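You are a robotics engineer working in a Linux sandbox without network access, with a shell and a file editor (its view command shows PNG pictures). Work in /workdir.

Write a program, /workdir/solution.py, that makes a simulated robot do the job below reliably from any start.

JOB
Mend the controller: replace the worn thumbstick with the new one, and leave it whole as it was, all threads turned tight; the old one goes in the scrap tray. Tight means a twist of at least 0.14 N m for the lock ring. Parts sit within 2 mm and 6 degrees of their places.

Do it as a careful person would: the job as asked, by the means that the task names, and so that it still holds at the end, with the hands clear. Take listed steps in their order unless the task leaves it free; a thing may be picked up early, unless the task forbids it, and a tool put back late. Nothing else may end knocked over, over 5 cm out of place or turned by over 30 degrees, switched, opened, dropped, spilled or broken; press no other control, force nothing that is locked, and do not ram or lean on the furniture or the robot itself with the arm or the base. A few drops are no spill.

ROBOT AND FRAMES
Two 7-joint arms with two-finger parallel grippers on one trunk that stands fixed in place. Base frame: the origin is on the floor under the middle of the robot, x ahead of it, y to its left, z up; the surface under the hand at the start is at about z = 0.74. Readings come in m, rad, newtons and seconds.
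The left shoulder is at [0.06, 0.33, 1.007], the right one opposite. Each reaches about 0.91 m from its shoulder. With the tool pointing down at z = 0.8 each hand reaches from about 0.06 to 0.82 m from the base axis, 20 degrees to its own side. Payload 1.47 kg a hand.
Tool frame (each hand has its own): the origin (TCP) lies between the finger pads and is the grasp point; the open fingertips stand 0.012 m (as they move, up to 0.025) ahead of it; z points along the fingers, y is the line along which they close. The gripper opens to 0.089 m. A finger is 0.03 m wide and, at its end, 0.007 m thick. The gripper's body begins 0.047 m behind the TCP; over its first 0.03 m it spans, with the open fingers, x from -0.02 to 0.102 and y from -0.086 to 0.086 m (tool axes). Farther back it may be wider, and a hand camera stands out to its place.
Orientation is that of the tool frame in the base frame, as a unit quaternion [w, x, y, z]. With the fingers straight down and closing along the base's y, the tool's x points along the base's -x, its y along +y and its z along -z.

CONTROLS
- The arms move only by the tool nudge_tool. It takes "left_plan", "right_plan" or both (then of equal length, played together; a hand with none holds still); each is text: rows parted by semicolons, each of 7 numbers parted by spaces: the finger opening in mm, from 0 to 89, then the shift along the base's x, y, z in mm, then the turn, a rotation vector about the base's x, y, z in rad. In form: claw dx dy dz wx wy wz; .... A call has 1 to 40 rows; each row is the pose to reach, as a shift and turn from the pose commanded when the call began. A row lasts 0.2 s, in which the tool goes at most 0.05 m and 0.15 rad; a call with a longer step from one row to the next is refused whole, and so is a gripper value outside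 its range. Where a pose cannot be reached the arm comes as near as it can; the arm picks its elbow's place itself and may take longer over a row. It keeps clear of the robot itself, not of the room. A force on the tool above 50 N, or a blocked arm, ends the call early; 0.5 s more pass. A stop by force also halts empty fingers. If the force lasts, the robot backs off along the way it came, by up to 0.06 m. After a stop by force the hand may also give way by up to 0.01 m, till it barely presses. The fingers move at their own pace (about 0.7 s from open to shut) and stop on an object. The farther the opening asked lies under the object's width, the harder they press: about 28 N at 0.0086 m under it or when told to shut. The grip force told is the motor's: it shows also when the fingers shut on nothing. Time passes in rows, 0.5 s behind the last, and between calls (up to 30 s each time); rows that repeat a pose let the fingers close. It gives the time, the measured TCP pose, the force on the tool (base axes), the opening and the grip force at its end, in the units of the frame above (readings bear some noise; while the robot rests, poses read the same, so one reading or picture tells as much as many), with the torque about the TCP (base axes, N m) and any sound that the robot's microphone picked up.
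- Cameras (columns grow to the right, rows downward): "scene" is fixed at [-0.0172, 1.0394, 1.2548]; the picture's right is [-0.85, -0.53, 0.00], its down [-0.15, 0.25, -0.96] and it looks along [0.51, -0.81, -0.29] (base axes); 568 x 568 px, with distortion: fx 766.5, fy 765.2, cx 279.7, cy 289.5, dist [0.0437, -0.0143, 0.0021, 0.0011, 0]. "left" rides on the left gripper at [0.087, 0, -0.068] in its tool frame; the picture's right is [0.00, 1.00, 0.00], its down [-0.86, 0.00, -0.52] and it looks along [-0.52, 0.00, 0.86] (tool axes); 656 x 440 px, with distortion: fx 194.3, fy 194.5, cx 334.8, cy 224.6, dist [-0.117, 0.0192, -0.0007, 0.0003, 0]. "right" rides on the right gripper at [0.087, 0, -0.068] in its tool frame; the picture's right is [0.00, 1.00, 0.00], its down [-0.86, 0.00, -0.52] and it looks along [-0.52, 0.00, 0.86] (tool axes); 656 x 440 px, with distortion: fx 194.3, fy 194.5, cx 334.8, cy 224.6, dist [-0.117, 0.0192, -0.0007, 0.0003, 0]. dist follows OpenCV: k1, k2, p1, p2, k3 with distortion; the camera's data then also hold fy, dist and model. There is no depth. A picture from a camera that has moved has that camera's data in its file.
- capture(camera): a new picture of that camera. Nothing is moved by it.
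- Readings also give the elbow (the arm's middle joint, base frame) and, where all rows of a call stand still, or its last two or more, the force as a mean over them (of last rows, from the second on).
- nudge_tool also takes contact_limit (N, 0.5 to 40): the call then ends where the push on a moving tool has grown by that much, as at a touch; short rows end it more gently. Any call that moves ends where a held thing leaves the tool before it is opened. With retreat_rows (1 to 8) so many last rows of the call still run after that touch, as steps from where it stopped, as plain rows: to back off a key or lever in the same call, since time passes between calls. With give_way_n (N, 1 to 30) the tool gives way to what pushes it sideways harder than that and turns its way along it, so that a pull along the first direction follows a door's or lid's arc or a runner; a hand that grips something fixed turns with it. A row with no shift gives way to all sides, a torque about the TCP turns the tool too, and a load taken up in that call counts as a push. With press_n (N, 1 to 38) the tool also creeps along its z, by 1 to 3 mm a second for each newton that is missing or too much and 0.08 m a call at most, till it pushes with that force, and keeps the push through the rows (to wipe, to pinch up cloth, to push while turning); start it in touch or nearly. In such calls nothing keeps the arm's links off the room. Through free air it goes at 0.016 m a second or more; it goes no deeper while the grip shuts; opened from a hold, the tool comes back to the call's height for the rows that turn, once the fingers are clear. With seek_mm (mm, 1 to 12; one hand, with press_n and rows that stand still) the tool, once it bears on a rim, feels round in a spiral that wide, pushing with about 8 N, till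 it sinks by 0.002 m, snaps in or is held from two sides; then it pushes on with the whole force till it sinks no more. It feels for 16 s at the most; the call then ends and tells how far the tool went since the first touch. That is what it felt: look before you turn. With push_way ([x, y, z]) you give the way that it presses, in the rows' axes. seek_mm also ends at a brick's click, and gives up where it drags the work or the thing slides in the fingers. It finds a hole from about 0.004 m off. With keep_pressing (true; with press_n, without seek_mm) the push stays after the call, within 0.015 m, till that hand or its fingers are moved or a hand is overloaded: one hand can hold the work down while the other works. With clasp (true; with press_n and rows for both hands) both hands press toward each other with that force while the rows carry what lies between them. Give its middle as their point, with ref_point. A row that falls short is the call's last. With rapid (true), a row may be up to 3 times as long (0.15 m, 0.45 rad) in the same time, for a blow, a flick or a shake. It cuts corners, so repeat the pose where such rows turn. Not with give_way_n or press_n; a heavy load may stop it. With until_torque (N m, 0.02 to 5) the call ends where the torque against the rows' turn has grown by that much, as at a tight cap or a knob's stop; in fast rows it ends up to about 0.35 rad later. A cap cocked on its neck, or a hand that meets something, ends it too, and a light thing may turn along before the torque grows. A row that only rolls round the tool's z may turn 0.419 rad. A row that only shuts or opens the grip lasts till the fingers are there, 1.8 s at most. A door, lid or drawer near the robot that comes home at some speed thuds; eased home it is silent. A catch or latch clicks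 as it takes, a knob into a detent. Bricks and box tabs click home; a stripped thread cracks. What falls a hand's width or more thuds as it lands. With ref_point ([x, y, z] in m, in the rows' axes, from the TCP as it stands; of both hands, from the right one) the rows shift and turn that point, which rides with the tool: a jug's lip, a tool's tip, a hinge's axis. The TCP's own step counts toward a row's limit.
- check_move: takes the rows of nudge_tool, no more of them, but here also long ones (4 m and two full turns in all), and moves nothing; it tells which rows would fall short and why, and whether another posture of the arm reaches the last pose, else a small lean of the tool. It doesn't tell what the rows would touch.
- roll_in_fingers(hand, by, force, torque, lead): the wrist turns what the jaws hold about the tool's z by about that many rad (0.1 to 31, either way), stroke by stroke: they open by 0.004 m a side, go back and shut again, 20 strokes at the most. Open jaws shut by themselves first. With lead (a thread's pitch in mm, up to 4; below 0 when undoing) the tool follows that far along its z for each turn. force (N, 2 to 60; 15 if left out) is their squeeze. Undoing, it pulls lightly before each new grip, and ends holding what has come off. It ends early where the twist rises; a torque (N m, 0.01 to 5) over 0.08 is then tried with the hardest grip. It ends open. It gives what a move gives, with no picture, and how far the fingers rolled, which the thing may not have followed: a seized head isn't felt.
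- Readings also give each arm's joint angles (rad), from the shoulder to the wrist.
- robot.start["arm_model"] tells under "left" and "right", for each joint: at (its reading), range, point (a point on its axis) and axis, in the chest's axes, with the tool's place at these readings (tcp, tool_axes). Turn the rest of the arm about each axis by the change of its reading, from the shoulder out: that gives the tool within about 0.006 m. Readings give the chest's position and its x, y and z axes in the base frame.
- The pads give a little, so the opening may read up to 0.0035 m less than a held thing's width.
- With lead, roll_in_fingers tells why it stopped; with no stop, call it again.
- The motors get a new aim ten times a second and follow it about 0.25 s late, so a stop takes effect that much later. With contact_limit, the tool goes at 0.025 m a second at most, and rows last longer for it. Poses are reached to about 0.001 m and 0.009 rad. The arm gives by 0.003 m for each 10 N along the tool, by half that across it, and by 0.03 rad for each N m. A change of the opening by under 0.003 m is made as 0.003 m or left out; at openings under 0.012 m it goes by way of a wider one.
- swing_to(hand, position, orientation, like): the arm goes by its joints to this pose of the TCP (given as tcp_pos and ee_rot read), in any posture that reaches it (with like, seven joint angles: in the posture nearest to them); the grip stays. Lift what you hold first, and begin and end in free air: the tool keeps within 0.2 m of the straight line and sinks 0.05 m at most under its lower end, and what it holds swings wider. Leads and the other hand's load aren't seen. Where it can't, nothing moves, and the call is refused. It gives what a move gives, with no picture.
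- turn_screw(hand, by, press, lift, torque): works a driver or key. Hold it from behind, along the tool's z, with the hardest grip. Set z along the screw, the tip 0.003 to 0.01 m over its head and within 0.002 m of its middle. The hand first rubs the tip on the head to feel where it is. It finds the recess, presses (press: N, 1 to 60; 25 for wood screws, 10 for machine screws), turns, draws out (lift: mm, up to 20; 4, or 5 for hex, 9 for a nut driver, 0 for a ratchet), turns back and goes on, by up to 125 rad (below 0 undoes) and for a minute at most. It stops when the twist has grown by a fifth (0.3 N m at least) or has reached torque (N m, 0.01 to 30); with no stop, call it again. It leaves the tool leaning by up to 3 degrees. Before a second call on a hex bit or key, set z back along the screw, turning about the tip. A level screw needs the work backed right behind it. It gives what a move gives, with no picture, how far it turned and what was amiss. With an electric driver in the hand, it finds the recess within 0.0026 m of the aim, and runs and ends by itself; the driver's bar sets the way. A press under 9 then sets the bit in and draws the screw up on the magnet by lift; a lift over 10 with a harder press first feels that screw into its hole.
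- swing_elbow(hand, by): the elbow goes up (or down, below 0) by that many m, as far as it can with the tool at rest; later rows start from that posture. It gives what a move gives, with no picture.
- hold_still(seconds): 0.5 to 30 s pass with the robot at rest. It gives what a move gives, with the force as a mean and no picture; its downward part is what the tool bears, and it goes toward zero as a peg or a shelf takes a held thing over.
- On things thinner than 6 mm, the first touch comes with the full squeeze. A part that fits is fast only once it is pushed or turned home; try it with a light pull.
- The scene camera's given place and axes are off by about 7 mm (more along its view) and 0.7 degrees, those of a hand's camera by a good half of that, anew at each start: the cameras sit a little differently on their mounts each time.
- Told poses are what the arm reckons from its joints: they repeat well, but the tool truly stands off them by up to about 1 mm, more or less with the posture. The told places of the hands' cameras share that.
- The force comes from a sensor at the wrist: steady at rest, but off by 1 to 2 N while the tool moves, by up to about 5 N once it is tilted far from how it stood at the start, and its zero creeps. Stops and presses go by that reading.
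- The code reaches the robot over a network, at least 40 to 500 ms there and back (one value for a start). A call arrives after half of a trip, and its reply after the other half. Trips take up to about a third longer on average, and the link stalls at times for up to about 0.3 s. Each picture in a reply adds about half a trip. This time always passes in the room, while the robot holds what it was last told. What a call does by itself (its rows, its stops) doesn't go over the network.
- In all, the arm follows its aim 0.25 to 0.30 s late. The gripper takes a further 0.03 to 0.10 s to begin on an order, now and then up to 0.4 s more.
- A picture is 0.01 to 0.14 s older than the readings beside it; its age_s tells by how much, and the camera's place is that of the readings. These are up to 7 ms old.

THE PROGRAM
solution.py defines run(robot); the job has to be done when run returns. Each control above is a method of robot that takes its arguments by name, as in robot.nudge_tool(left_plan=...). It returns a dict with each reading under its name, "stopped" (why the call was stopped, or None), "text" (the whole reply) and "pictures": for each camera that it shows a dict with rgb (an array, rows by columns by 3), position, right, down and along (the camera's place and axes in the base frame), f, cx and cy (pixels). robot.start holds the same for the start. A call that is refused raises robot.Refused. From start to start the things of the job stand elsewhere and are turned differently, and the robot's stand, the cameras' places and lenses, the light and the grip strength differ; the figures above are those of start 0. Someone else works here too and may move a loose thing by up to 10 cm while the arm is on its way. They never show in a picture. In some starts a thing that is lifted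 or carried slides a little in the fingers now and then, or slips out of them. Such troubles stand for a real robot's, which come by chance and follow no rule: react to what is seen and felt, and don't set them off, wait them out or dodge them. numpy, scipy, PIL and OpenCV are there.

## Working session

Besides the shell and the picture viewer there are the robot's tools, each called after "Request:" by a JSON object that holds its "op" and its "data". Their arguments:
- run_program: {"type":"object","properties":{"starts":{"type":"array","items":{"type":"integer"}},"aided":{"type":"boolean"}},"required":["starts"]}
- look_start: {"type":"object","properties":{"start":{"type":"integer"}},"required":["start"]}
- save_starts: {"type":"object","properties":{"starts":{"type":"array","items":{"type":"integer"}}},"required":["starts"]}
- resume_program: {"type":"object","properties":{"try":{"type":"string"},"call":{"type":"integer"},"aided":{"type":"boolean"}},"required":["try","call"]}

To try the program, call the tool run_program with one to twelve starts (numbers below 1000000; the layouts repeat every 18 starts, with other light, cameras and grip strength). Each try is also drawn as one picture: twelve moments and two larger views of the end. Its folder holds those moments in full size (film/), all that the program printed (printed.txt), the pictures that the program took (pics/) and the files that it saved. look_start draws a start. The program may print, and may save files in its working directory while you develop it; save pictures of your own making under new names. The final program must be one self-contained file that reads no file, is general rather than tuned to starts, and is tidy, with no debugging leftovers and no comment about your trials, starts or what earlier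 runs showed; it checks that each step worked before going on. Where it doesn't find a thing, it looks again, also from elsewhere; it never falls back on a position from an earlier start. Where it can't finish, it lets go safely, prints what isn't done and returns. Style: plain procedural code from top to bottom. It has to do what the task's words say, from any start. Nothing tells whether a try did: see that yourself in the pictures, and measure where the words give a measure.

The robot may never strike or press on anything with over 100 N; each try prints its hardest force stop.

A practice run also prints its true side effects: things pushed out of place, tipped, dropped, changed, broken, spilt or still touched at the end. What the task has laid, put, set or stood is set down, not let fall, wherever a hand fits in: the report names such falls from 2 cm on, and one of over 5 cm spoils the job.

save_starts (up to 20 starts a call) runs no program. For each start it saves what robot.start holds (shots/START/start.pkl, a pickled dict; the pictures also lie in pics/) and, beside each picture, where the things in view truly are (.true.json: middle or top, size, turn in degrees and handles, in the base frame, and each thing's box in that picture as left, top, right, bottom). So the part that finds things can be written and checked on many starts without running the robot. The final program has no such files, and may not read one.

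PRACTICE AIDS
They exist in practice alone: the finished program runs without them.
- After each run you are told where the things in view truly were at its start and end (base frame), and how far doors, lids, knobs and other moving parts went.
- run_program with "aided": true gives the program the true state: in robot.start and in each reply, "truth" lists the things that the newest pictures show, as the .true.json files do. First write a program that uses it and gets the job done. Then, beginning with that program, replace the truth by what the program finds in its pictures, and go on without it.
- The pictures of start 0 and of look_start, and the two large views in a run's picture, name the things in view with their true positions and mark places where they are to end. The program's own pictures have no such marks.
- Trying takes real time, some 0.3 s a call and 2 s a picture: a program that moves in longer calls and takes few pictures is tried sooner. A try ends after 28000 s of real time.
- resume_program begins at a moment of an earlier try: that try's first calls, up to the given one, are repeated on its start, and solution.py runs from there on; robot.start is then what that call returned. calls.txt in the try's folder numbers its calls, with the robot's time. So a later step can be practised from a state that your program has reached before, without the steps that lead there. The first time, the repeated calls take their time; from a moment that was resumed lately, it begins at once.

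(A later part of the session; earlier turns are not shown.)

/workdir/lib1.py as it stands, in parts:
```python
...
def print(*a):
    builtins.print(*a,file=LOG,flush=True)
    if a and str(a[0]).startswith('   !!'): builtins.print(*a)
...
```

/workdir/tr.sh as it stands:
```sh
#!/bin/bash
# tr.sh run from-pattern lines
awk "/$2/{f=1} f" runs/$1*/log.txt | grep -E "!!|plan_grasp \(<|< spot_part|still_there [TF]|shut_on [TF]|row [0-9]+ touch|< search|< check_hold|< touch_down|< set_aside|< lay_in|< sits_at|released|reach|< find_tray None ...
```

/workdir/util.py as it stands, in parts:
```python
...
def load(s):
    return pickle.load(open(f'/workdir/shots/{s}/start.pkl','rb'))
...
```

```bash
cd /workdir && grep -n "out of reach" runs/019_start127/log.txt | head -5 | cut -c1-300; n=$(grep -n "out of reach" runs/019_start127/log.txt | head -1 | cut -d: -f1); sed -n "$((n-30)),$((n+25))p" runs/019_start127/log.txt | cut -c1-250
```

```text
487:    #159 t=429.4 nudge <[641.1 -23.3 858.9] yaw 12.1 up 176.7> F [0.2, 0.2, -0.4] Tz -0.02 gap 0.017 26.6 q7 1.251  [('left hand out of reach, approached as far as the arm can', 'row 7 (row 7: joint 1 at its end (1 is at the shoulder); short by 0.01 m and 0.087 rad)')] 
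493:      #161 t=430.6 nudge <[640.1 -25.  858.7] yaw 11.1 up 176.7> F [0.5, 0.1, 0.1] Tz -0.01 gap 0.017 26.0 q7 1.237  [('left hand out of reach, approached as far as the arm can', 'row 1 (row 1: joint 1 at its end (1 is at the shoulder); short by 0.012 m and 0.105 rad)')] 
494:      #162 t=431.4 nudge <[640.5 -25.3 857.7] yaw 10.1 up 176.7> F [0.2, 0.0, 0.2] Tz -0.01 gap 0.017 25.8 q7 1.218  [('left hand out of reach, approached as far as the arm can', 'row 1 (row 1: joint 1 at its end (1 is at the shoulder); short by 0.008 m and 0.052 rad)')] {'contact_limit': 6}
495:      #163 t=433.2 nudge <[640.5 -26.7 854.5] yaw 9.1 up 176.4> F [0.1, 0.1, 0.1] Tz -0.01 gap 0.017 25.6 q7 1.206  [('left hand out of reach, approached as far as the arm can', 'row 2 (row 2: joint 1 at its end (1 is at the shoulder); short by 0.005 m and 0.035 rad)')] {'contact_limit': 3}
497:    #164 t=433.9 nudge <[640.  -27.8 854.6] yaw 8.1 up 175.9> F [0.0, 0.2, 0.0] Tz -0.02 gap 0.017 26.1 q7 1.196  [('left hand out of reach, approached as far as the arm can', 'row 1 (row 1: joint 1 at its end (1 is at the shoulder); short by 0.013 m and 0.122 rad)')] 
        fit (view#143, view#145, view#147) <[651.6  70.6 766.7] yaw 49.6 up 2.9> q=0.27 [-0.56  1.05 -2.43] [ 2.33 -1.7   4.61] 
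        fit (view#143, view#145, view#147) <[650.8  70.4 764.5] yaw 108.5 up 3.5> q=0.26 [-0.73 -0.21 -2.22] [ 0.85  0.31 -1.11] 
        fit (view#143, view#145, view#147) <[656.5  76.4 748.8] yaw -135.8 up 16.2> q=0.30 [-1.43 -0.2  -1.66] [ 0.32  3.13 -0.05] 
        fit (view#143, view#145, view#147) <[656.2  76.3 748.6] yaw 126.6 up 15.6> q=0.27 [-0.36 -0.05 -0.15] [-0.99 -0.35  6.2 ] 
        fit (view#143, view#145, view#147) <[652.5  78.5 761.6] yaw -100.5 up 20.3> q=0.29 [-0.55  1.04 -0.26] [ 2.16 -1.03  4.3 ] 
        fit (view#143, view#145, view#147) <[652.3  78.5 761.7] yaw 170.4 up 20.2> q=0.29 [-0.24 -0.01  0.16] [-0.03  0.32  1.12] 
      < search_around (<[639.9  50.7 746.8] yaw -121.8 up 88.0>, view#147) 74.2s T [0.648, 0.063, 0.748] 59.0 95 
    < locate view#147 81.1s T [0.648, 0.063, 0.748] 59.0 95 
    > plan_grasp (worn thumbstick, ())
    < plan_grasp (<[648.6  65.3 768.5] yaw 59.1 up 180.0>, (16.8, 17, 0), False) 0.1s T [0.648, 0.063, 0.748] 59.0 95 
    #148 t=407.5 nudge <[585.1  76.  866.2] yaw -26.0 up 162.7> F [-0.1, -0.2, 0.1] Tz 0.0 gap 0.0292 0.2 q7 0.675   
    #149 t=410.9 nudge <[648.3  65.1 855.7] yaw 59.1 up 179.9> F [0.2, -0.1, 0.1] Tz -0.01 gap 0.0292 0.1 q7 1.826   
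    #150 t=414.6 nudge <[648.8  65.9 791.8] yaw 59.1 up 179.9> F [0.2, 0.2, 0.1] Tz -0.01 gap 0.0292 0.2 q7 1.845   {'contact_limit': 6}
    #151 t=416.0 nudge <[648.8  65.9 791.8] yaw 59.1 up 179.9> F [-0.1, 0.1, 0.0] Tz -0.01 gap 0.0292 0.0 q7 1.845   {'contact_limit': 8}
    #152 t=417.4 nudge <[649.2  64.8 791.7] yaw 59.0 up 179.5> F [0.0, 0.1, 0.1] Tz -0.01 gap 0.0292 0.0 q7 1.852   {'contact_limit': 8}
    #153 t=418.8 nudge <[648.5  65.1 791.6] yaw 59.0 up 179.9> F [0.3, 0.0, 0.2] Tz -0.01 gap 0.0292 0.0 q7 1.847   {'contact_limit': 8}
    > still_there (view#154, worn thumbstick)
      fit (view#154) <[640.1  50.8 746.8] yaw -121.8 up 88.0> q=0.88 [0.15 0.12 0.  ] [ 0.   -0.    0.01] 
    < still_there True 0.0s T [0.648, 0.063, 0.748] 59.0 95 
    fit (view#147, view#154) <[640.   50.8 746.8] yaw -121.6 up 88.0> q=0.82 [0.12 0.08 0.  ] [ 0.   -0.    0.16] 
    #155 t=422.5 nudge <[648.5  65.5 768.7] yaw 59.3 up 179.6> F [0.0, 0.1, 0.0] Tz -0.01 gap 0.0292 0.0 q7 1.862   {'contact_limit': 4}
    > still_there (view#156, worn thumbstick)
      fit (view#156) <[640.1  50.6 746.8] yaw -121.4 up 88.0> q=0.71 [ 0.11 -0.12  0.  ] [0.  0.  0.2] 
    < still_there True 0.0s T [0.648, 0.063, 0.748] 59.0 95 
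    > shut_on (worn thumbstick, <[640.   50.8 746.8] yaw -121.6 up 88.0>, (16.8, 17, 0), 0.007)
      #157 t=423.6 nudge <[648.5  65.5 768.7] yaw 59.3 up 179.6> F [-0.1, 0.1, 0.2] Tz -0.01 gap 0.017 25.9 q7 1.862   
    < shut_on True 1.0s T [0.648, 0.064, 0.748] 60.0 95 <[-17.    0.   21.9] yaw 0.0 up 91.9>
    #158 t=427.4 nudge <[648.5  65.4 856.3] yaw 59.3 up 179.6> F [0.3, 0.3, -0.1] Tz -0.01 gap 0.017 25.8 q7 1.827   
  < pick_up False 152.3s T [0.648, 0.064, 0.835] 60.0 95 
  > lay_in_tray ()
    #159 t=429.4 nudge <[641.1 -23.3 858.9] yaw 12.1 up 176.7> F [0.2, 0.2, -0.4] Tz -0.02 gap 0.017 26.6 q7 1.251  [('left hand out of reach, approached as far as the arm can', 'row 7 (row 7: joint 1 at its end (1 is at the shoulder); short by 0.01 
    > tray_still_there ()
      > find_tray (view#160)
      < find_tray <[ 644.  -119.8  741. ] yaw 78.7 up 0.0> 0.2s T [0.64, -0.025, 0.838] 52.0 92 
    < tray_still_there True 1.5s T [0.64, -0.025, 0.838] 52.0 92 
    > touch_down (<[ 631.7 -117.9  776.7] yaw -38.1 up 174.3>)
      #161 t=430.6 nudge <[640.1 -25.  858.7] yaw 11.1 up 176.7> F [0.5, 0.1, 0.1] Tz -0.01 gap 0.017 26.0 q7 1.237  [('left hand out of reach, approached as far as the arm can', 'row 1 (row 1: joint 1 at its end (1 is at the shoulder); short by 0.01
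      #162 t=431.4 nudge <[640.5 -25.3 857.7] yaw 10.1 up 176.7> F [0.2, 0.0, 0.2] Tz -0.01 gap 0.017 25.8 q7 1.218  [('left hand out of reach, approached as far as the arm can', 'row 1 (row 1: joint 1 at its end (1 is at the shoulder); short by 0.00
      #163 t=433.2 nudge <[640.5 -26.7 854.5] yaw 9.1 up 176.4> F [0.1, 0.1, 0.1] Tz -0.01 gap 0.017 25.6 q7 1.206  [('left hand out of reach, approached as far as the arm can', 'row 2 (row 2: joint 1 at its end (1 is at the shoulder); short by 0.005
    < touch_down False 3.9s T [0.64, -0.028, 0.834] 56.0 92 
    #164 t=433.9 nudge <[640.  -27.8 854.6] yaw 8.1 up 175.9> F [0.0, 0.2, 0.0] Tz -0.02 gap 0.017 26.1 q7 1.196  [('left hand out of reach, approached as far as the arm can', 'row 1 (row 1: joint 1 at its end (1 is at the shoulder); short by 0.013 m
    > tray_still_there ()
      > find_tray (view#165)
      < find_tray <[ 644.2 -120.1  741. ] yaw 78.2 up 0.0> 0.3s T [0.64, -0.029, 0.834] 63.0 91 
    < tray_still_there True 0.8s T [0.64, -0.029, 0.834] 63.0 91 
    > touch_down (<[ 635.6 -113.3  776.7] yaw -37.6 up 174.3>)
      #166 t=435.1 nudge <[640.  -27.9 854.6] yaw 7.6 up 176.0> F [0.2, 0.1, -0.1] Tz -0.02 gap 0.017 25.6 q7 1.185  [('left hand out of reach, approached as far as the arm can', 'row 1 (row 1: joint 1 at its end (1 is at the shoulder); short by 0.01
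      #167 t=436.6 nudge <[640.1 -28.8 853.3] yaw 7.1 up 176.0> F [0.2, 0.3, 0.0] Tz -0.02 gap 0.017 26.0 q7 1.173  [('left hand out of reach, approached as far as the arm can', 'row 1 (row 1: joint 1 at its end (1 is at the shoulder); short by 0.009
      #168 t=437.6 nudge <[640.9 -30.  851.1] yaw 5.8 up 176.0> F [0.2, 0.1, -0.1] Tz -0.02 gap 0.017 25.7 q7 1.148  [('left hand out of reach, approached as far as the arm can', 'row 2 (row 2: joint 1 at its end (1 is at the shoulder); short by 0.00
    < touch_down False 4.8s T [0.641, -0.032, 0.831] 60.0 91 
    #169 t=439.0 nudge <[640.8 -29.9 855.2] yaw 5.8 up 176.0> F [0.1, -0.1, 0.0] Tz -0.02 gap 0.017 26.7 q7 1.152   
    #170 t=439.8 nudge <[640.9 -29.9 855.3] yaw 5.3 up 176.0> F [0.3, -0.1, -0.1] Tz -0.02 gap 0.017 25.3 q7 1.143  [('left hand out of reach, approached as far as the arm can', 'row 1 (row 1: joint 1 at its end (1 is at the shoulder); short by 0.014
    > tray_still_there ()
      > find_tray (view#171)
      < find_tray <[ 644.3 -120.9  741. ] yaw 78.7 up 0.0> 0.3s T [0.64, -0.032, 0.835] 61.0 91 
    < tray_still_there True 1.1s T [0.64, -0.032, 0.835] 61.0 91 
```

```bash
cd /workdir && ls runs/019_start127 | head; sed -n 150,165p runs/019_start127/calls.txt | cut -c1-300; grep -l "out of reach" runs/*/log.txt | while read f; do echo $f $(grep -c "out of reach" $f) $(grep -o "joint [0-9] at its end" $f | sort | uniq -c | tr '\n' ' '); done; python -c "
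import pickle,glob,numpy as np
np.set_printoptions(precision=3,suppress=True)
for f in sorted(glob.glob('shots/*/start.pkl'))[:18]:
    s=pickle.load(open(f,'rb')); print(f, s['left_joint angles'], s['left_elbow'], s['left_tcp_pos'])
m=s['arm_model']['left']
for k in m: print(k,np.array(m[k]))
"; grep -n "TILT\|tilt" tmp/src_v1/*.py | head -20
```

```text
calls.txt
film
film.png
log.txt
pics
printed.txt
solution.py
views.pkl
150 407.5 s nudge_tool
151 410.9 s nudge_tool
152 414.6 s nudge_tool
153 416.0 s nudge_tool
154 417.4 s nudge_tool
155 418.8 s nudge_tool
156 418.8 s capture
157 422.5 s nudge_tool
158 422.6 s capture
159 423.6 s nudge_tool
160 427.4 s nudge_tool
161 429.4 s nudge_tool
162 429.6 s capture
163 430.6 s nudge_tool
164 431.4 s nudge_tool
165 433.2 s nudge_tool
runs/018_start127/log.txt 1
runs/018_start129/log.txt 1
runs/018_start134/log.txt 1
runs/019_start127/log.txt 225 225 joint 1 at its end
runs/019_start138/log.txt 2
shots/0/start.pkl [-1.468, -0.51, 1.162, 1.939, 0.468, 1.438, 2.717] [0.0952, 0.2009, 1.273] [0.4963, 0.3442, 1.0492]
shots/1/start.pkl [0.862, -0.564, -0.482, 2.244, -0.255, 1.415, -2.651] [0.0022, 0.4351, 1.2799] [0.3877, 0.2535, 1.053]
shots/10/start.pkl [1.066, -0.527, -0.405, 2.089, -0.199, 1.543, -2.424] [0.0272, 0.4319, 1.2851] [0.354, 0.1675, 1.1042]
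shots/11/start.pkl [0.695, -0.476, -0.33, 2.114, -0.15, 1.484, -2.73] [0.0019, 0.401, 1.2899] [0.3948, 0.242, 1.0897]
shots/12/start.pkl [0.977, -0.583, -0.543, 2.173, -0.29, 1.487, -2.606] [0.0129, 0.448, 1.276] [0.3888, 0.2509, 1.0748]
shots/13/start.pkl [0.667, -0.323, -0.271, 2.236, -0.091, 1.22, -2.702] [0.0331, 0.369, 1.3011] [0.4199, 0.1946, 1.0088]
shots/14/start.pkl [0.691, -0.267, -0.248, 2.093, -0.068, 1.309, -2.676] [0.047, 0.358, 1.3028] [0.4299, 0.1698, 1.0424]
shots/15/start.pkl [0.698, -0.229, -0.236, 2.037, -0.054, 1.328, -2.662] [0.055, 0.3501, 1.304] [0.4355, 0.1563, 1.0498]
shots/16/start.pkl [1.005, -0.48, -0.534, 2.028, -0.237, 1.538, -2.609] [0.0309, 0.425, 1.2881] [0.4034, 0.2274, 1.104]
shots/17/start.pkl [1.058, -0.398, -0.377, 1.991, -0.143, 1.522, -2.426] [0.043, 0.399, 1.296] [0.3691, 0.1308, 1.1095]
shots/2/start.pkl [0.682, -0.274, -0.241, 1.993, -0.065, 1.414, -2.681] [0.0439, 0.3591, 1.3031] [0.4286, 0.1743, 1.0793]
shots/3/start.pkl [1.145, -0.377, -0.644, 2.126, -0.23, 1.328, -2.552] [0.06, 0.4059, 1.2951] [0.4248, 0.1827, 1.0391]
shots/4/start.pkl [1.466, -0.738, -0.784, 2.049, -0.501, 1.651, -2.356] [0.0789, 0.5031, 1.2489] [0.3973, 0.2383, 1.0986]
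shots/5/start.pkl [0.876, -0.279, -0.204, 2.019, -0.058, 1.4, -2.454] [0.048, 0.3608, 1.3031] [0.3797, 0.0938, 1.0721]
shots/6/start.pkl [1.007, -0.604, -0.372, 2.121, -0.208, 1.593, -2.452] [0.008, 0.447, 1.2761] [0.3398, 0.1935, 1.1125]
shots/7/start.pkl [1.119, -0.649, -0.442, 2.126, -0.262, 1.618, -2.396] [0.019, 0.4652, 1.2689] [0.3373, 0.1988, 1.1125]
shots/8/start.pkl [0.922, -0.36, -0.271, 2.093, -0.096, 1.398, -2.457] [0.037, 0.3829, 1.2991] [0.373, 0.1193, 1.0691]
shots/9/start.pkl [0.787, -0.536, -0.403, 2.066, -0.201, 1.574, -2.709] [-0.002, 0.4211, 1.2839] [0.3839, 0.2589, 1.1139]
at [ 0.787 -0.535 -0.403  2.067 -0.202  1.575 -2.708]
range [[-3.054  3.054]
 [-2.025  2.059]
 [-3.054  3.054]
 [-0.052  3.159]
 [-3.054  3.054]
 [-1.658  3.107]
 [-3.054  3.054]]
point [[ 0.06   0.33   0.   ]
 [ 0.06   0.33   0.   ]
 [-0.045  0.436  0.252]
 [-0.002  0.421  0.277]
 [ 0.315  0.291  0.354]
 [ 0.315  0.291  0.354]
 [ 0.384  0.259  0.257]]
axis [[ 0.     0.    -1.   ]
 [ 0.708  0.706  0.   ]
 [ 0.36  -0.361 -0.86 ]
 [ 0.414  0.888 -0.2  ]
 [-0.907  0.422 -0.003]
 [ 0.422  0.907  0.   ]
 [ 0.001 -0.001  1.   ]]
slides [False False False False False False False]
tcp [0.384 0.259 0.107]
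tool_axes [[-1.     0.002  0.001]
 [ 0.002  1.     0.001]
 [-0.001  0.001 -1.   ]]
tmp/src_v1/d_motion.py:29:def hand_pose(position, yaw, tilt=0.0):
tmp/src_v1/d_motion.py:30:    """Fingers down with the camera on the side of this heading, then tilted to point that way."""
tmp/src_v1/d_motion.py:31:    return frame(position, (0, 0, yaw)) @ frame(turn=(0, -tilt, 0)) @ np.diag([1.0, -1, -1, 1])
tmp/src_v1/d_motion.py:114:    for back, tilt in (0.06, 0.3), (0.06, 0.5), (0.1, 0.6), (0.15, 0.7):
tmp/src_v1/d_motion.py:116:                         yaw, tilt)
tmp/src_v1/f_job.py:7:def grasp_pose(pose, grip, yaw, tilt=0.0):
tmp/src_v1/f_job.py:10:    grasp = hand_pose(apply(pose, (0, 0, height)), yaw, tilt) @ frame((forward, 0, 4 * MM - tip_ahead(width)))
tmp/src_v1/f_job.py:35:            for tilt in [0] if square_grip else [0, 0.2, 0.4, 0.6, 0.8]:
tmp/src_v1/f_job.py:36:                grasp = grasp_pose(pose, grip, yaw, tilt)
tmp/src_v1/f_job.py:42:                    direct = number == 0 and tilt == 0 and (part['sides'] != 1 or turn < 1.7)
tmp/src_v1/f_job.py:43:                    cost = (not direct) + tilt + 0.1 * turn + 200 * max(0.006 - room, 0) + 5 * (room < 0)
tmp/src_v1/f_job.py:124:def holding_at(spot, yaw, tilt):
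tmp/src_v1/f_job.py:126:    pose = hand_pose((0, 0, 0), yaw, tilt)
tmp/src_v1/f_job.py:131:def level_tilt():
tmp/src_v1/f_job.py:132:    """The tilt of the hand at which the held part stands upright."""
tmp/src_v1/f_job.py:148:        travel(raised(holding_at(spot, yaw, level_tilt()), 0.085))
tmp/src_v1/f_job.py:152:            if spot_is_bare(view, name, spot) and touch_down(holding_at(spot, yaw, level_tilt())):
tmp/src_v1/f_job.py:234:        goals = [holding_at(spot, yaw, tilt) for tilt in np.arange(0, 0.9, 0.05)]
tmp/src_v1/z_dev.py:22:            if _D['relname'] == n and np.linalg.norm(rel - _D['rel']) > 2.2: _log('!!SLIDE #%d' % _D['n'], n, _D['rel'], rel, t['centre'], t['yaw'], t['tilt'], finger_gap())
tmp/src_v1/z_dev.py:24:        elif o and np.linalg.norm(np.subtract(o['centre'], t['centre'])) > 0.008 and _D['relname'] != n: _log('!!MOVED #%d' % _D['n'], n, o['centre'], o['yaw'], '->', t['centre'], t['yaw'], t['tilt'], 'tcp', state['reading']['left_tcp_pos'])
```

```bash
cd /workdir && grep -h "out of reach" runs/018_start127/log.txt runs/018_start129/log.txt runs/018_start134/log.txt runs/019_start138/log.txt | cut -c1-330; ./tr.sh 019_start137 'DROP worn' 60 200
```

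```text
PRINT Stopped: the worn thumbstick is out of reach. Not done: scrap the worn thumbstick, put in the new thumbstick, put in the dust collar, put in the face plate, screw on the lock ring.
    #113 t=296.0 nudge <[555.  317.4 857.2] yaw -2.1 up 134.5> F [0.5, -0.3, 0.0] Tz 0.04 gap 0.0208 22.4 q7 -3.081  [('left hand out of reach, approached as far as the arm can', 'row 1 (row 1: joint 5, 7 at its end (1 is at the shoulder); short by 0.005 m and 0.017 rad)')] {'contact_limit': 6}
      #381 t=938.2 nudge <[443.6 211.9 855. ] yaw -17.4 up 112.3> F [-0.3, 0.7, 0.8] Tz -0.07 gap 0.0655 0.0 q7 -1.234  [('left hand out of reach, approached as far as the arm can', "row 1 (row 1: the arm would meet the robot's body; short by 0.004 m and 0.07 rad)")] 
    #88 t=261.9 nudge <[743.7 359.1 854.7] yaw -67.1 up 159.8> F [0.1, 0.6, -0.1] Tz 0.01 gap 0.0467 27.7 q7 -1.11  [('left hand out of reach, approached as far as the arm can', 'row 10 (row 10: the arm is stretched; short by 0.002 m and 0.14 rad)')] 
      #149 t=399.5 nudge <[708.  -31.4 854.5] yaw 46.8 up 157.0> F [0.5, -0.4, -0.5] Tz -0.02 gap 0.0293 0.0 q7 1.141  [('left hand out of reach, approached as far as the arm can', 'row 6 (row 6: the arm is stretched; short by 0.002 m and 0.07 rad)')] 
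!!DROP worn thumbstick [0.55 0.01 0.86]
!!SLIDE #122 worn thumbstick [-3.27 -0.11 13.71] [ -6.72 -11.19 108.56] [0.543, -0.001, 0.748] 74.0 95 0.004
< lay_in_tray False 3.8s  
released worn thumbstick [0.543, -0.001, 0.748] 74.0 95
< spot_part <[547.6  15.1 749.1] yaw 73.5 up 95.1> 1.1s T [0.543, -0.001, 0.748] 74.0 95 
< spot_part <[547.2  14.7 749.1] yaw 73.0 up 95.1> 0.6s T [0.543, -0.001, 0.748] 74.0 95 
< plan_grasp (<[532.3  -5.4 775.5] yaw -107.0 up 149.9>, (16.8, 17, 0), False) 0.1s T [0.543, -0.001, 0.748] 74.0 95 
< still_there True 0.0s T [0.543, -0.001, 0.748] 74.0 95 
< still_there True 0.0s T [0.543, -0.001, 0.748] 74.0 95 
< shut_on False 2.5s T [0.55, -0.004, 0.748] 63.0 95 <[-3.8  0.  30.2] yaw 0.0 up 179.9>
< spot_part <[556.9  11.2 749.1] yaw 64.1 up 95.1> 1.1s T [0.55, -0.004, 0.748] 63.0 95 
< plan_grasp (<[539.2  -6.5 775.5] yaw -115.9 up 149.9>, (16.8, 17, 0), False) 0.2s T [0.55, -0.004, 0.748] 63.0 95 
< still_there True 0.0s T [0.55, -0.004, 0.748] 63.0 95 
#144 t=371.3 nudge <[539.2  -6.5 781.7] yaw -115.5 up 150.2> stopped in row 14 touch   
< still_there False 0.0s T [0.55, -0.004, 0.748] 63.0 95 
< search_around (<[557.2  11.  748.3] yaw -108.4 up 95.1>, view#154) 44.8s T [0.55, -0.004, 0.748] 63.0 95 
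< plan_grasp (<[538.8  -7.2 774.8] yaw 63.4 up 148.0>, (16.8, 17, 0), False) 0.1s T [0.55, -0.004, 0.748] 63.0 95 
< still_there True 0.0s T [0.55, -0.004, 0.748] 63.0 95 
< still_there True 0.0s T [0.55, -0.004, 0.748] 63.0 95 
< shut_on False 3.7s T [0.557, -0.007, 0.748] 56.0 95 <[-3.8  0.  30.2] yaw 0.0 up 179.9>
< spot_part <[566.1   7.  749.1] yaw 56.8 up 95.1> 1.4s T [0.557, -0.007, 0.748] 56.0 95 
< plan_grasp (<[552.9 -13.3 769.5] yaw -123.2 up 159.9>, (16.8, 17, 0), False) 0.2s T [0.557, -0.007, 0.748] 56.0 95 
< still_there True 0.0s T [0.557, -0.007, 0.748] 56.0 95 
#172 t=453.4 nudge <[553.  -13.2 792.4] yaw -123.1 up 160.1> stopped in row 6 touch c  
< spot_part <[565.9   6.5 749.1] yaw 55.1 up 95.1> 1.2s T [0.557, -0.007, 0.748] 56.0 95 
< plan_grasp (<[544.3 -17.2 771.6] yaw 55.1 up 133.1>, (16.8, 17, 0), False) 0.1s T [0.557, -0.007, 0.748] 56.0 95 
< still_there True 0.0s T [0.557, -0.007, 0.748] 56.0 95 
< still_there True 0.0s T [0.557, -0.007, 0.748] 56.0 95 
< shut_on False 2.4s T [0.558, -0.007, 0.748] 53.0 95 <[-3.8  0.  30.2] yaw 0.0 up 179.9>
< search_around (<[567.1   5.6 747.8] yaw 142.7 up 92.2>, view#192) 39.4s T [0.558, -0.007, 0.748] 53.0 95 
< plan_grasp (<[546.1  -8.2 774.8] yaw -127.3 up 149.9>, (16.8, 17, 0), False) 0.1s T [0.558, -0.007, 0.748] 53.0 95 
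< still_there True 0.0s T [0.558, -0.007, 0.748] 53.0 95 
< still_there True 0.0s T [0.558, -0.007, 0.748] 53.0 95 
< shut_on False 2.3s T [0.563, -0.011, 0.748] 45.0 95 <[-3.8  0.  30.2] yaw 0.0 up 179.9>
< spot_part <[574.8   1.  749.1] yaw 45.7 up 95.1> 0.6s T [0.563, -0.011, 0.748] 45.0 95 
< plan_grasp (<[547.3 -15.3 773.4] yaw 45.7 up 129.9>, (16.8, 17, 0), False) 0.1s T [0.563, -0.011, 0.748] 45.0 95 
< still_there True 0.0s T [0.563, -0.011, 0.748] 45.0 95 
< still_there True 0.0s T [0.563, -0.011, 0.748] 45.0 95 
< shut_on False 2.4s T [0.565, -0.011, 0.748] 41.0 95 <[-3.8  0.  30.2] yaw 0.0 up 179.9>
< spot_part <[576.4  -0.4 749.1] yaw 41.5 up 95.1> 0.6s T [0.565, -0.011, 0.748] 41.0 95 
< plan_grasp (<[549.8 -18.3 771.6] yaw 41.5 up 133.1>, (16.8, 17, 0), False) 0.1s T [0.565, -0.011, 0.748] 41.0 95 
< still_there True 0.0s T [0.565, -0.011, 0.748] 41.0 95 
< still_there True 0.0s T [0.565, -0.011, 0.748] 41.0 95 
< shut_on False 3.1s T [0.564, -0.012, 0.748] 41.0 95 <[-3.8  0.  30.2] yaw 0.0 up 179.9>
```

```bash
cd /workdir && awk '/DROP worn/{f=1} f' runs/019_start137/log.txt | grep -A3 "> shut_on" | cut -c1-200 | head -40; tail -8 runs/019_start137/log.txt | cut -c1-200; cat t20.py
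```

```text
    > shut_on (worn thumbstick, <[546.9  14.4 749.1] yaw 74.2 up 95.1>, (16.8, 17, 0), 0.007)
      #134 t=348.7 nudge <[532.9  -7.2 777.5] yaw -106.0 up 149.8> F [-0.4, -0.6, 3.3] Tz 0.02 gap 0.0043 0.8 q7 -0.396   
      #135 t=349.9 nudge <[533.   -5.7 775.4] yaw -106.0 up 149.8> F [-0.1, -0.3, 0.0] Tz 0.03 gap 0.0284 0.1 q7 -0.393   
    < shut_on False 2.5s T [0.55, -0.004, 0.748] 63.0 95 <[-3.8  0.  30.2] yaw 0.0 up 179.9>
--
    > shut_on (worn thumbstick, <[557.1  11.1 748.3] yaw -107.3 up 95.1>, (16.8, 17, 0), 0.007)
      #162 t=431.7 nudge <[539.   -8.5 778.4] yaw 64.5 up 147.9> F [-1.4, 0.3, 6.2] Tz 0.0 gap 0.0 22.0 q7 2.489   
      #163 t=433.2 nudge <[538.7  -8.3 778.5] yaw 64.5 up 147.9> F [-0.2, 0.3, -0.3] Tz -0.01 gap 0.0288 0.0 q7 2.491   
    < shut_on False 3.7s T [0.557, -0.007, 0.748] 56.0 95 <[-3.8  0.  30.2] yaw 0.0 up 179.9>
--
    > shut_on (worn thumbstick, <[566.    6.6 749.1] yaw 55.1 up 95.1>, (16.8, 17, 0), 0.007)
      #182 t=475.2 nudge <[544.6 -17.4 772. ] yaw 54.6 up 133.3> F [0.0, 0.1, 0.6] Tz -0.02 gap 0.014 25.2 q7 2.382   
      #183 t=476.4 nudge <[544.5 -17.3 771.7] yaw 54.6 up 133.3> F [-0.1, 0.3, 0.0] Tz 0.0 gap 0.0288 0.1 q7 2.382   
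    < shut_on False 2.4s T [0.558, -0.007, 0.748] 53.0 95 <[-3.8  0.  30.2] yaw 0.0 up 179.9>
--
    > shut_on (worn thumbstick, <[567.    5.5 747.8] yaw 142.8 up 92.2>, (16.8, 17, 0), 0.007)
      #202 t=539.1 nudge <[547.2  -8.7 777.4] yaw -127.2 up 149.6> F [0.5, 0.4, 3.4] Tz -0.03 gap 0.0059 0.7 q7 -0.611   
      #203 t=540.2 nudge <[546.   -7.9 774.8] yaw -127.4 up 149.9> F [0.0, 0.8, -0.3] Tz -0.04 gap 0.0288 0.1 q7 -0.618   
    < shut_on False 2.3s T [0.563, -0.011, 0.748] 45.0 95 <[-3.8  0.  30.2] yaw 0.0 up 179.9>
--
    > shut_on (worn thumbstick, <[574.8   1.1 749.1] yaw 45.9 up 95.1>, (16.8, 17, 0), 0.007)
      #218 t=570.1 nudge <[547.3 -15.6 773.3] yaw 45.9 up 129.6> F [-0.2, 0.7, -0.2] Tz -0.07 gap 0.0137 23.4 q7 2.677   
      #219 t=571.2 nudge <[547.2 -15.6 773.2] yaw 45.9 up 129.6> F [-0.1, 0.7, -0.2] Tz -0.06 gap 0.0284 0.0 q7 2.677   
    < shut_on False 2.4s T [0.565, -0.011, 0.748] 41.0 95 <[-3.8  0.  30.2] yaw 0.0 up 179.9>
--
    > shut_on (worn thumbstick, <[576.5  -0.4 749.1] yaw 41.4 up 95.1>, (16.8, 17, 0), 0.007)
      #231 t=596.1 nudge <[549.7 -18.4 772.4] yaw 42.0 up 133.1> F [0.2, 0.7, 0.6] Tz -0.02 gap 0.014 22.4 q7 2.389   
      #232 t=597.2 nudge <[549.5 -18.3 772.4] yaw 41.6 up 133.2> F [0.1, 0.7, -0.3] Tz -0.04 gap 0.0288 0.1 q7 2.384   
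    < shut_on False 3.1s T [0.564, -0.012, 0.748] 41.0 95 <[-3.8  0.  30.2] yaw 0.0 up 179.9>
#234 t=602.9 nudge <[549.8 -17.8 954.2] yaw 41.6 up 133.2> F [0.2, 0.6, -0.3] Tz -0.03 gap 0.0288 0.2 q7 2.037   
END new thumbstick [0.591, -0.003, 0.756] 89.0 0
END face plate [0.517, 0.288, 0.749] -135.0 0
END lock ring [0.627, 0.271, 0.746] -90.0 0
END worn thumbstick [0.564, -0.012, 0.748] 41.0 95
END scrap tray [0.509, -0.188, 0.753] -81.0 0
END leaflet [0.838, 0.122, 0.873] -79.0 0
END dust collar [0.468, 0.012, 0.744] -164.0 0
from off import *
def crop(v,p,half=40,n=320,text=''):
    c=np.round(pixels(v,np.array(p))).astype(int); k=n/(2*half)
    M=np.array([[k,0,-(c[0]-half)*k],[0,k,-(c[1]-half)*k]],float)
    im=gam(cv2.warpAffine(v['lens']['rgb'],M,(n,n),flags=cv2.INTER_CUBIC),0.7).copy()
    cv2.putText(im,text or '%s #%d'%(v['run'][-8:],v['n']),(4,14),0,0.45,(255,255,0),1,cv2.LINE_AA); return im
if __name__=='__main__':
  ims=[]
  for run,name,n0 in [('017_start128','worn thumbstick',129),('017_start132','worn thumbstick',94),('017_start130','dust collar',81),('017_start127','lock ring',50)]:
    for n,st,T in [x for x in NS(run) if x[0]>n0][:4]:
        v=RV(run,n); ims.append(crop(v,T[name]['centre']))
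  sheet('a',ims)
```

View /workdir/runs/019_start137/film.png

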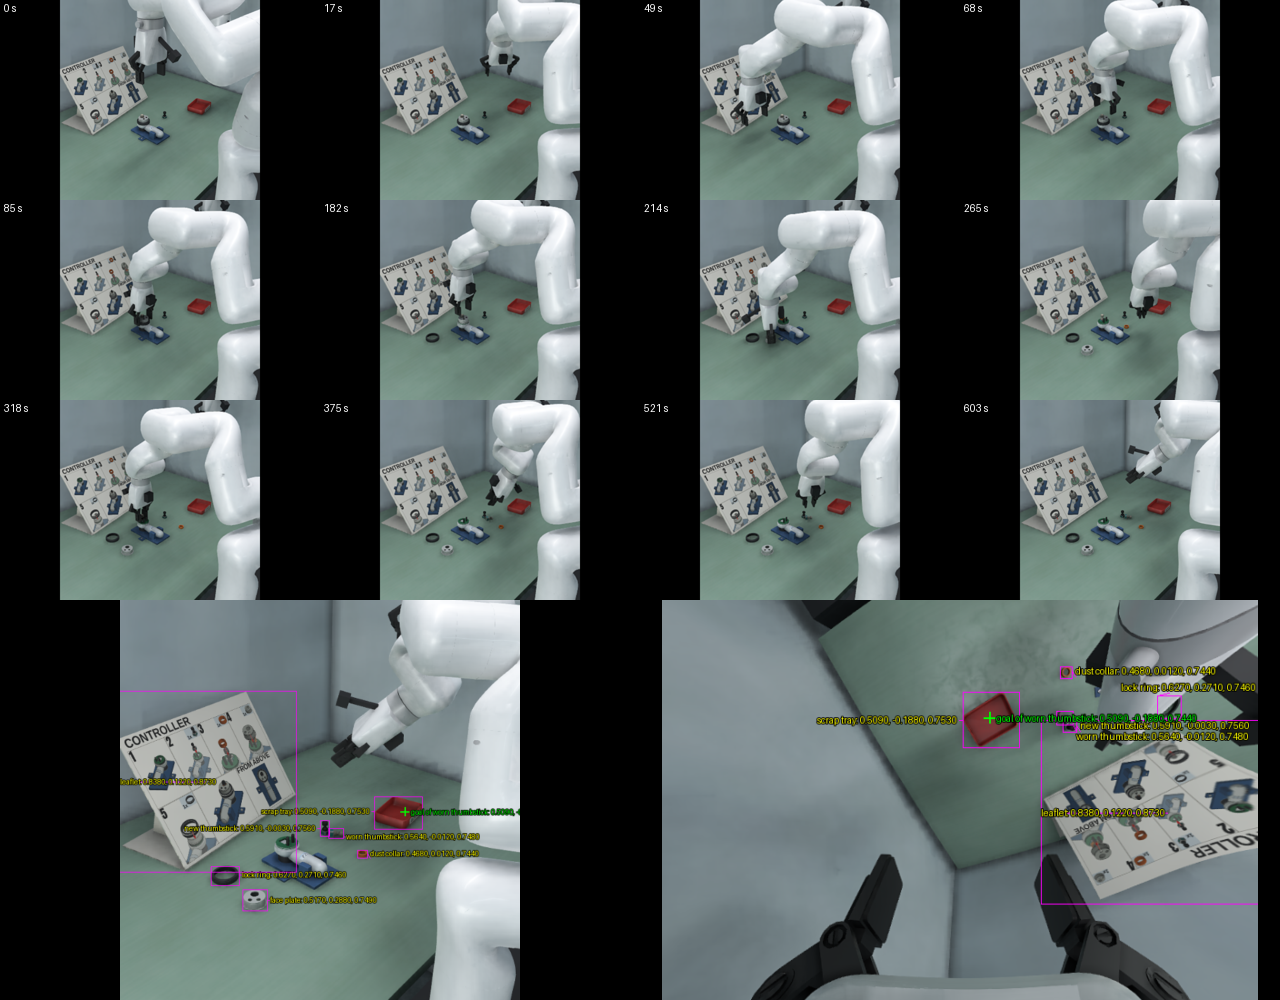

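```bash
cd /workdir && grep -n -B12 -A1 "still_there False" runs/019_start139/log.txt | grep -v "^--" | grep -E "fit|still_there F|plan_grasp \(<|spot_part <|search_around \(<" | cut -c1-190 | head -60
```

```text
276-      < search_around (<[636.7 179.7 756.8] yaw -137.9 up 138.6>, view#84) 126.2s T [0.532, 0.16, 0.749] 96.0 0 
279-    < plan_grasp (<[640.8 184.5 769.7] yaw 49.7 up 180.0>, (41.9, 9.5, 0), False) 0.0s T [0.532, 0.16, 0.749] 96.0 0 
287-      fit (view#91) <[638.6 179.1 756.8] yaw -136.7 up 138.6> q=0.19 [ 1.91 -0.59  0.  ] [-0.   -0.    1.19] 
288:    < still_there False 0.0s T [0.532, 0.16, 0.749] 96.0 0 
378-      < search_around (<[646.9 101.9 746.2] yaw 32.2 up 49.9>, view#100) 76.3s T [0.532, 0.16, 0.749] 96.0 0 
381-    < plan_grasp (<[646.9  98.6 771.9] yaw -89.8 up 168.5>, (41.9, 9.5, 0), False) 0.0s T [0.532, 0.16, 0.749] 96.0 0 
389-      fit (view#107) <[648.5 102.3 746.2] yaw 32.7 up 49.9> q=0.15 [1.62 0.45 0.  ] [-0.   0.   0.5] 
390:    < still_there False 0.0s T [0.532, 0.16, 0.749] 96.0 0 
476-        fit (view#112, view#114, view#116) <[648.1  67.3 786.3] yaw -46.1 up 91.6> q=0.19 [1.11 0.67 2.99] [-1.6  -1.44  3.73] 
477-        fit (view#112, view#114, view#116) <[647.7  67.5 786.9] yaw 41.0 up 92.3> q=0.21 [-0.36  0.23  0.52] [-0.97  4.38 -0.37] 
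478-      < search_around (<[646.8 177.1 757.8] yaw 26.0 up 135.5>, view#116) 127.5s T [0.532, 0.16, 0.749] 96.0 0 
481-    < plan_grasp (<[643.2 190.2 769.9] yaw 105.6 up 159.9>, (41.9, 9.5, 0), False) 0.0s T [0.532, 0.16, 0.749] 96.0 0 
487-      fit (view#121) <[645.5 177.7 757.8] yaw 24.3 up 135.5> q=0.13 [-1.29  0.6   0.  ] [ 0.   -0.   -1.73] 
488:    < still_there False 0.0s T [0.532, 0.16, 0.749] 96.0 0 
579-      < search_around (<[648.6 190.9 760.9] yaw 94.5 up 151.2>, view#131) 64.9s T [0.532, 0.16, 0.749] 96.0 0 
582-    < plan_grasp (<[644.9 188.2 772.6] yaw -144.2 up 180.0>, (41.9, 9.5, 0), False) 0.0s T [0.532, 0.16, 0.749] 96.0 0 
590-      fit (view#138) <[648.9 190.5 760.9] yaw 93.1 up 151.2> q=0.18 [ 0.36 -0.44  0.  ] [ 0.   -0.   -1.43] 
591:    < still_there False 0.0s T [0.532, 0.16, 0.749] 96.0 0 
685-    < plan_grasp (<[643.8 185.8 773.7] yaw 106.2 up 180.0>, (41.9, 9.5, 0), False) 0.0s T [0.532, 0.16, 0.749] 96.0 0 
694-      fit (view#156) <[645.2 183.  762. ] yaw -56.1 up 151.9> q=0.19 [0.17 1.48 0.  ] [ 0.   -0.    1.89] 
695:    < still_there False 0.0s T [0.532, 0.16, 0.749] 96.0 0 
```

```bash
cd /workdir && ./tr.sh 019_start138 'DROP face' 70 170
```

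```text
!!DROP face plate [0.66 0.21 0.85]
!!SLIDE #61 face plate [ 0.96  0.06 20.6 ] [ 106.68 -144.52  105.95] [0.751, 0.365, 0.749] 159.0 180 0.03
< set_aside False 4.6s  
released face plate [0.751, 0.365, 0.749] 159.0 180
< spot_part <[749.2 363.9 757. ] yaw 165.0 up 180.0> 3.2s T [0.751, 0.365, 0.749] 159.0 180 
< plan_grasp (<[749.2 357.  769. ] yaw -90.0 up 159.9>, (41.9, 9.5, 0), False) 0.0s T [0.751, 0.365, 0.749] 159.0 180 
< still_there False 0.0s T [0.751, 0.365, 0.749] 159.0 180 
< spot_part <[750.2 365.5 757. ] yaw 45.0 up 180.0> 3.5s T [0.751, 0.365, 0.749] 159.0 180 
< plan_grasp (<[745.4 360.6 769. ] yaw -135.0 up 159.9>, (41.9, 9.5, 0), False) 0.0s T [0.751, 0.365, 0.749] 159.0 180 
< still_there True 0.0s T [0.751, 0.365, 0.749] 159.0 180 
< still_there True 0.0s T [0.751, 0.365, 0.749] 159.0 180 
< shut_on True 1.5s T [0.75, 0.365, 0.749] 160.0 180 <[-2.   0.  13.5] yaw 179.5 up 20.3>
#88 t=261.9 nudge <[743.7 359.1 854.7] yaw -67.1 up 159.8> F [0.1, 0.6, -0.1] Tz 0.01 gap 0.0467 27.7 q7 -1.11  [('left hand out of reach, approached as far as the arm ca
< check_hold True 0.1s T [0.547, 0.316, 0.84] -68.0 160 <[-2.  -0.1 12.9] yaw 179.4 up 20.3>
#93 t=276.3 nudge <[527.8 315.6 772.5] yaw -1.9 up 120.5> stopped in row 9 touch c  
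released face plate [0.547, 0.314, 0.762] -87.0 100
< touch_down True 14.7s  
< set_aside True 28.5s  
> reach_into_controller (dust collar, <[731.3 140.2 795.3] yaw -0.0 up 0.0>)
< reach_into_controller True 7.6s T [0.732, 0.14, 0.799] -90.0 0 
< shut_on True 1.2s T [0.732, 0.14, 0.799] -90.0 0 <[-3.9  0.  26.9] yaw 0.0 up 179.9>
!!DROP dust collar [0.56 0.03 0.85]
< set_aside False 5.8s  
< spot_part <[560.7  65.5 740.4] yaw 0.0 up 0.0> 1.3s T [0.732, 0.14, 0.799] -90.0 0 
< plan_grasp (<[564.7  65.5 766.9] yaw 0.0 up 180.0>, (21.6, 5.3, 4), True) 0.1s T [0.732, 0.14, 0.799] -90.0 0 
< still_there True 0.0s T [0.732, 0.14, 0.799] -90.0 0 
< still_there True 0.0s T [0.732, 0.14, 0.799] -90.0 0 
!!MOVED #116 dust collar [0.732, 0.14, 0.799] -90.0 -> [0.561, 0.065, 0.744] 179.0 180 tcp [0.5647, 0.0655, 0.7665]
< shut_on True 1.3s T [0.561, 0.065, 0.744] 179.0 180 <[-3.8  0.  26.1] yaw 0.0 up 179.8>
< check_hold True 0.1s T [0.561, 0.027, 0.829] 179.0 180 <[-3.8 -0.1 25.9] yaw 0.0 up 179.8>
#124 t=343.1 nudge <[564.3  27.9 766.6] yaw 0.0 up 179.5> stopped in row 9 touch c  
released dust collar [0.561, 0.028, 0.744] 179.0 180
< touch_down True 14.6s  
< set_aside True 23.9s  
> reach_into_controller (worn thumbstick, <[731.3 140.2 784.3] yaw -0.0 up 0.0>)
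< reach_into_controller True 8.2s T [0.732, 0.14, 0.801] -90.0 0 
< shut_on True 1.5s T [0.732, 0.14, 0.801] -90.0 0 <[-4.4  0.  30.7] yaw 0.0 up 180.0>
!!DROP worn thumbstick [0.71 0.07 0.86]
< lay_in_tray False 3.3s  
< spot_part <[713.6 -55.2 749.7] yaw -91.9 up 95.1> 2.1s T [0.732, 0.14, 0.801] -90.0 0 
< spot_part <[713.5 -55.7 749.7] yaw -91.6 up 95.1> 0.9s T [0.732, 0.14, 0.801] -90.0 0 
< plan_grasp (<[710.  -31.5 773.6] yaw 88.4 up 157.0>, (16.8, 17, 0), False) 0.1s T [0.732, 0.14, 0.801] -90.0 0 
< still_there True 0.0s T [0.732, 0.14, 0.801] -90.0 0 
!!MOVED #147 worn thumbstick [0.732, 0.14, 0.801] -90.0 -> [0.715, -0.039, 0.748] -91.0 95 tcp [0.7106, -0.0315, 0.7741]
< still_there False 0.0s T [0.715, -0.039, 0.748] -91.0 95 
#149 t=399.5 nudge <[708.  -31.4 854.5] yaw 46.8 up 157.0> F [0.5, -0.4, -0.5] Tz -0.02 gap 0.0293 0.0 q7 1.141  [('left hand out of reach, approached as far as the arm c
< spot_part <[714.  -56.  749.7] yaw -90.7 up 95.1> 0.5s T [0.715, -0.039, 0.748] -91.0 95 
< plan_grasp (<[714.3 -30.8 770.4] yaw -90.7 up 157.1>, (16.8, 17, 0), False) 0.0s T [0.715, -0.039, 0.748] -91.0 95 
< still_there True 0.0s T [0.715, -0.039, 0.748] -91.0 95 
< still_there True 0.0s T [0.715, -0.039, 0.748] -91.0 95 
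< shut_on True 1.4s T [0.715, -0.039, 0.748] -91.0 95 <[14.4  0.  28.7] yaw 0.0 up 107.7>
< tray_still_there True 1.1s T [0.641, -0.096, 0.841] 147.0 75 
#169 t=442.0 nudge <[642.2 -96.4 780.3] yaw -36.4 up 177.2> stopped in row 9 touch c  
released worn thumbstick [0.638, -0.094, 0.752] -33.0 95
< touch_down True 12.0s  
< tray_still_there True 1.1s  
< lay_in_tray True 22.1s  
< spot_part <[772.6  42.3 739.4] yaw 18.3 up 0.0> 0.9s T [0.774, 0.042, 0.756] 108.0 0 
< plan_grasp (<[764.4  41.9 786.5] yaw 3.3 up 157.1>, (13.8, 27.5, 0), False) 0.1s T [0.774, 0.042, 0.756] 108.0 0 
< still_there True 0.0s T [0.774, 0.042, 0.756] 108.0 0 
< still_there True 0.0s T [0.774, 0.042, 0.756] 108.0 0 
< shut_on True 1.1s T [0.774, 0.042, 0.757] 109.0 0 <[-10.7   0.   46.6] yaw -16.1 up 156.9>
< check_hold True 0.2s T [0.656, 0.395, 0.843] 104.0 23 <[-10.7   0.   46.2] yaw -16.1 up 156.9>
#192 t=490.4 nudge <[647.  395.3 786.5] yaw 0.1 up 156.6> stopped in row 9 touch c  
released new thumbstick [0.656, 0.395, 0.843] 104.0 23
< touch_down True 14.3s  
< set_aside True 23.8s  
< spot_part <[655.8 395.  739.4] yaw 15.2 up 0.0> 0.8s T [0.656, 0.395, 0.843] 104.0 23 
< plan_grasp (<[659.6 396.1 769.9] yaw 15.2 up 180.0>, (16.8, 9.3, 4), True) 0.0s T [0.656, 0.395, 0.843] 104.0 23 
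< still_there True 0.0s T [0.656, 0.395, 0.843] 104.0 23 
```

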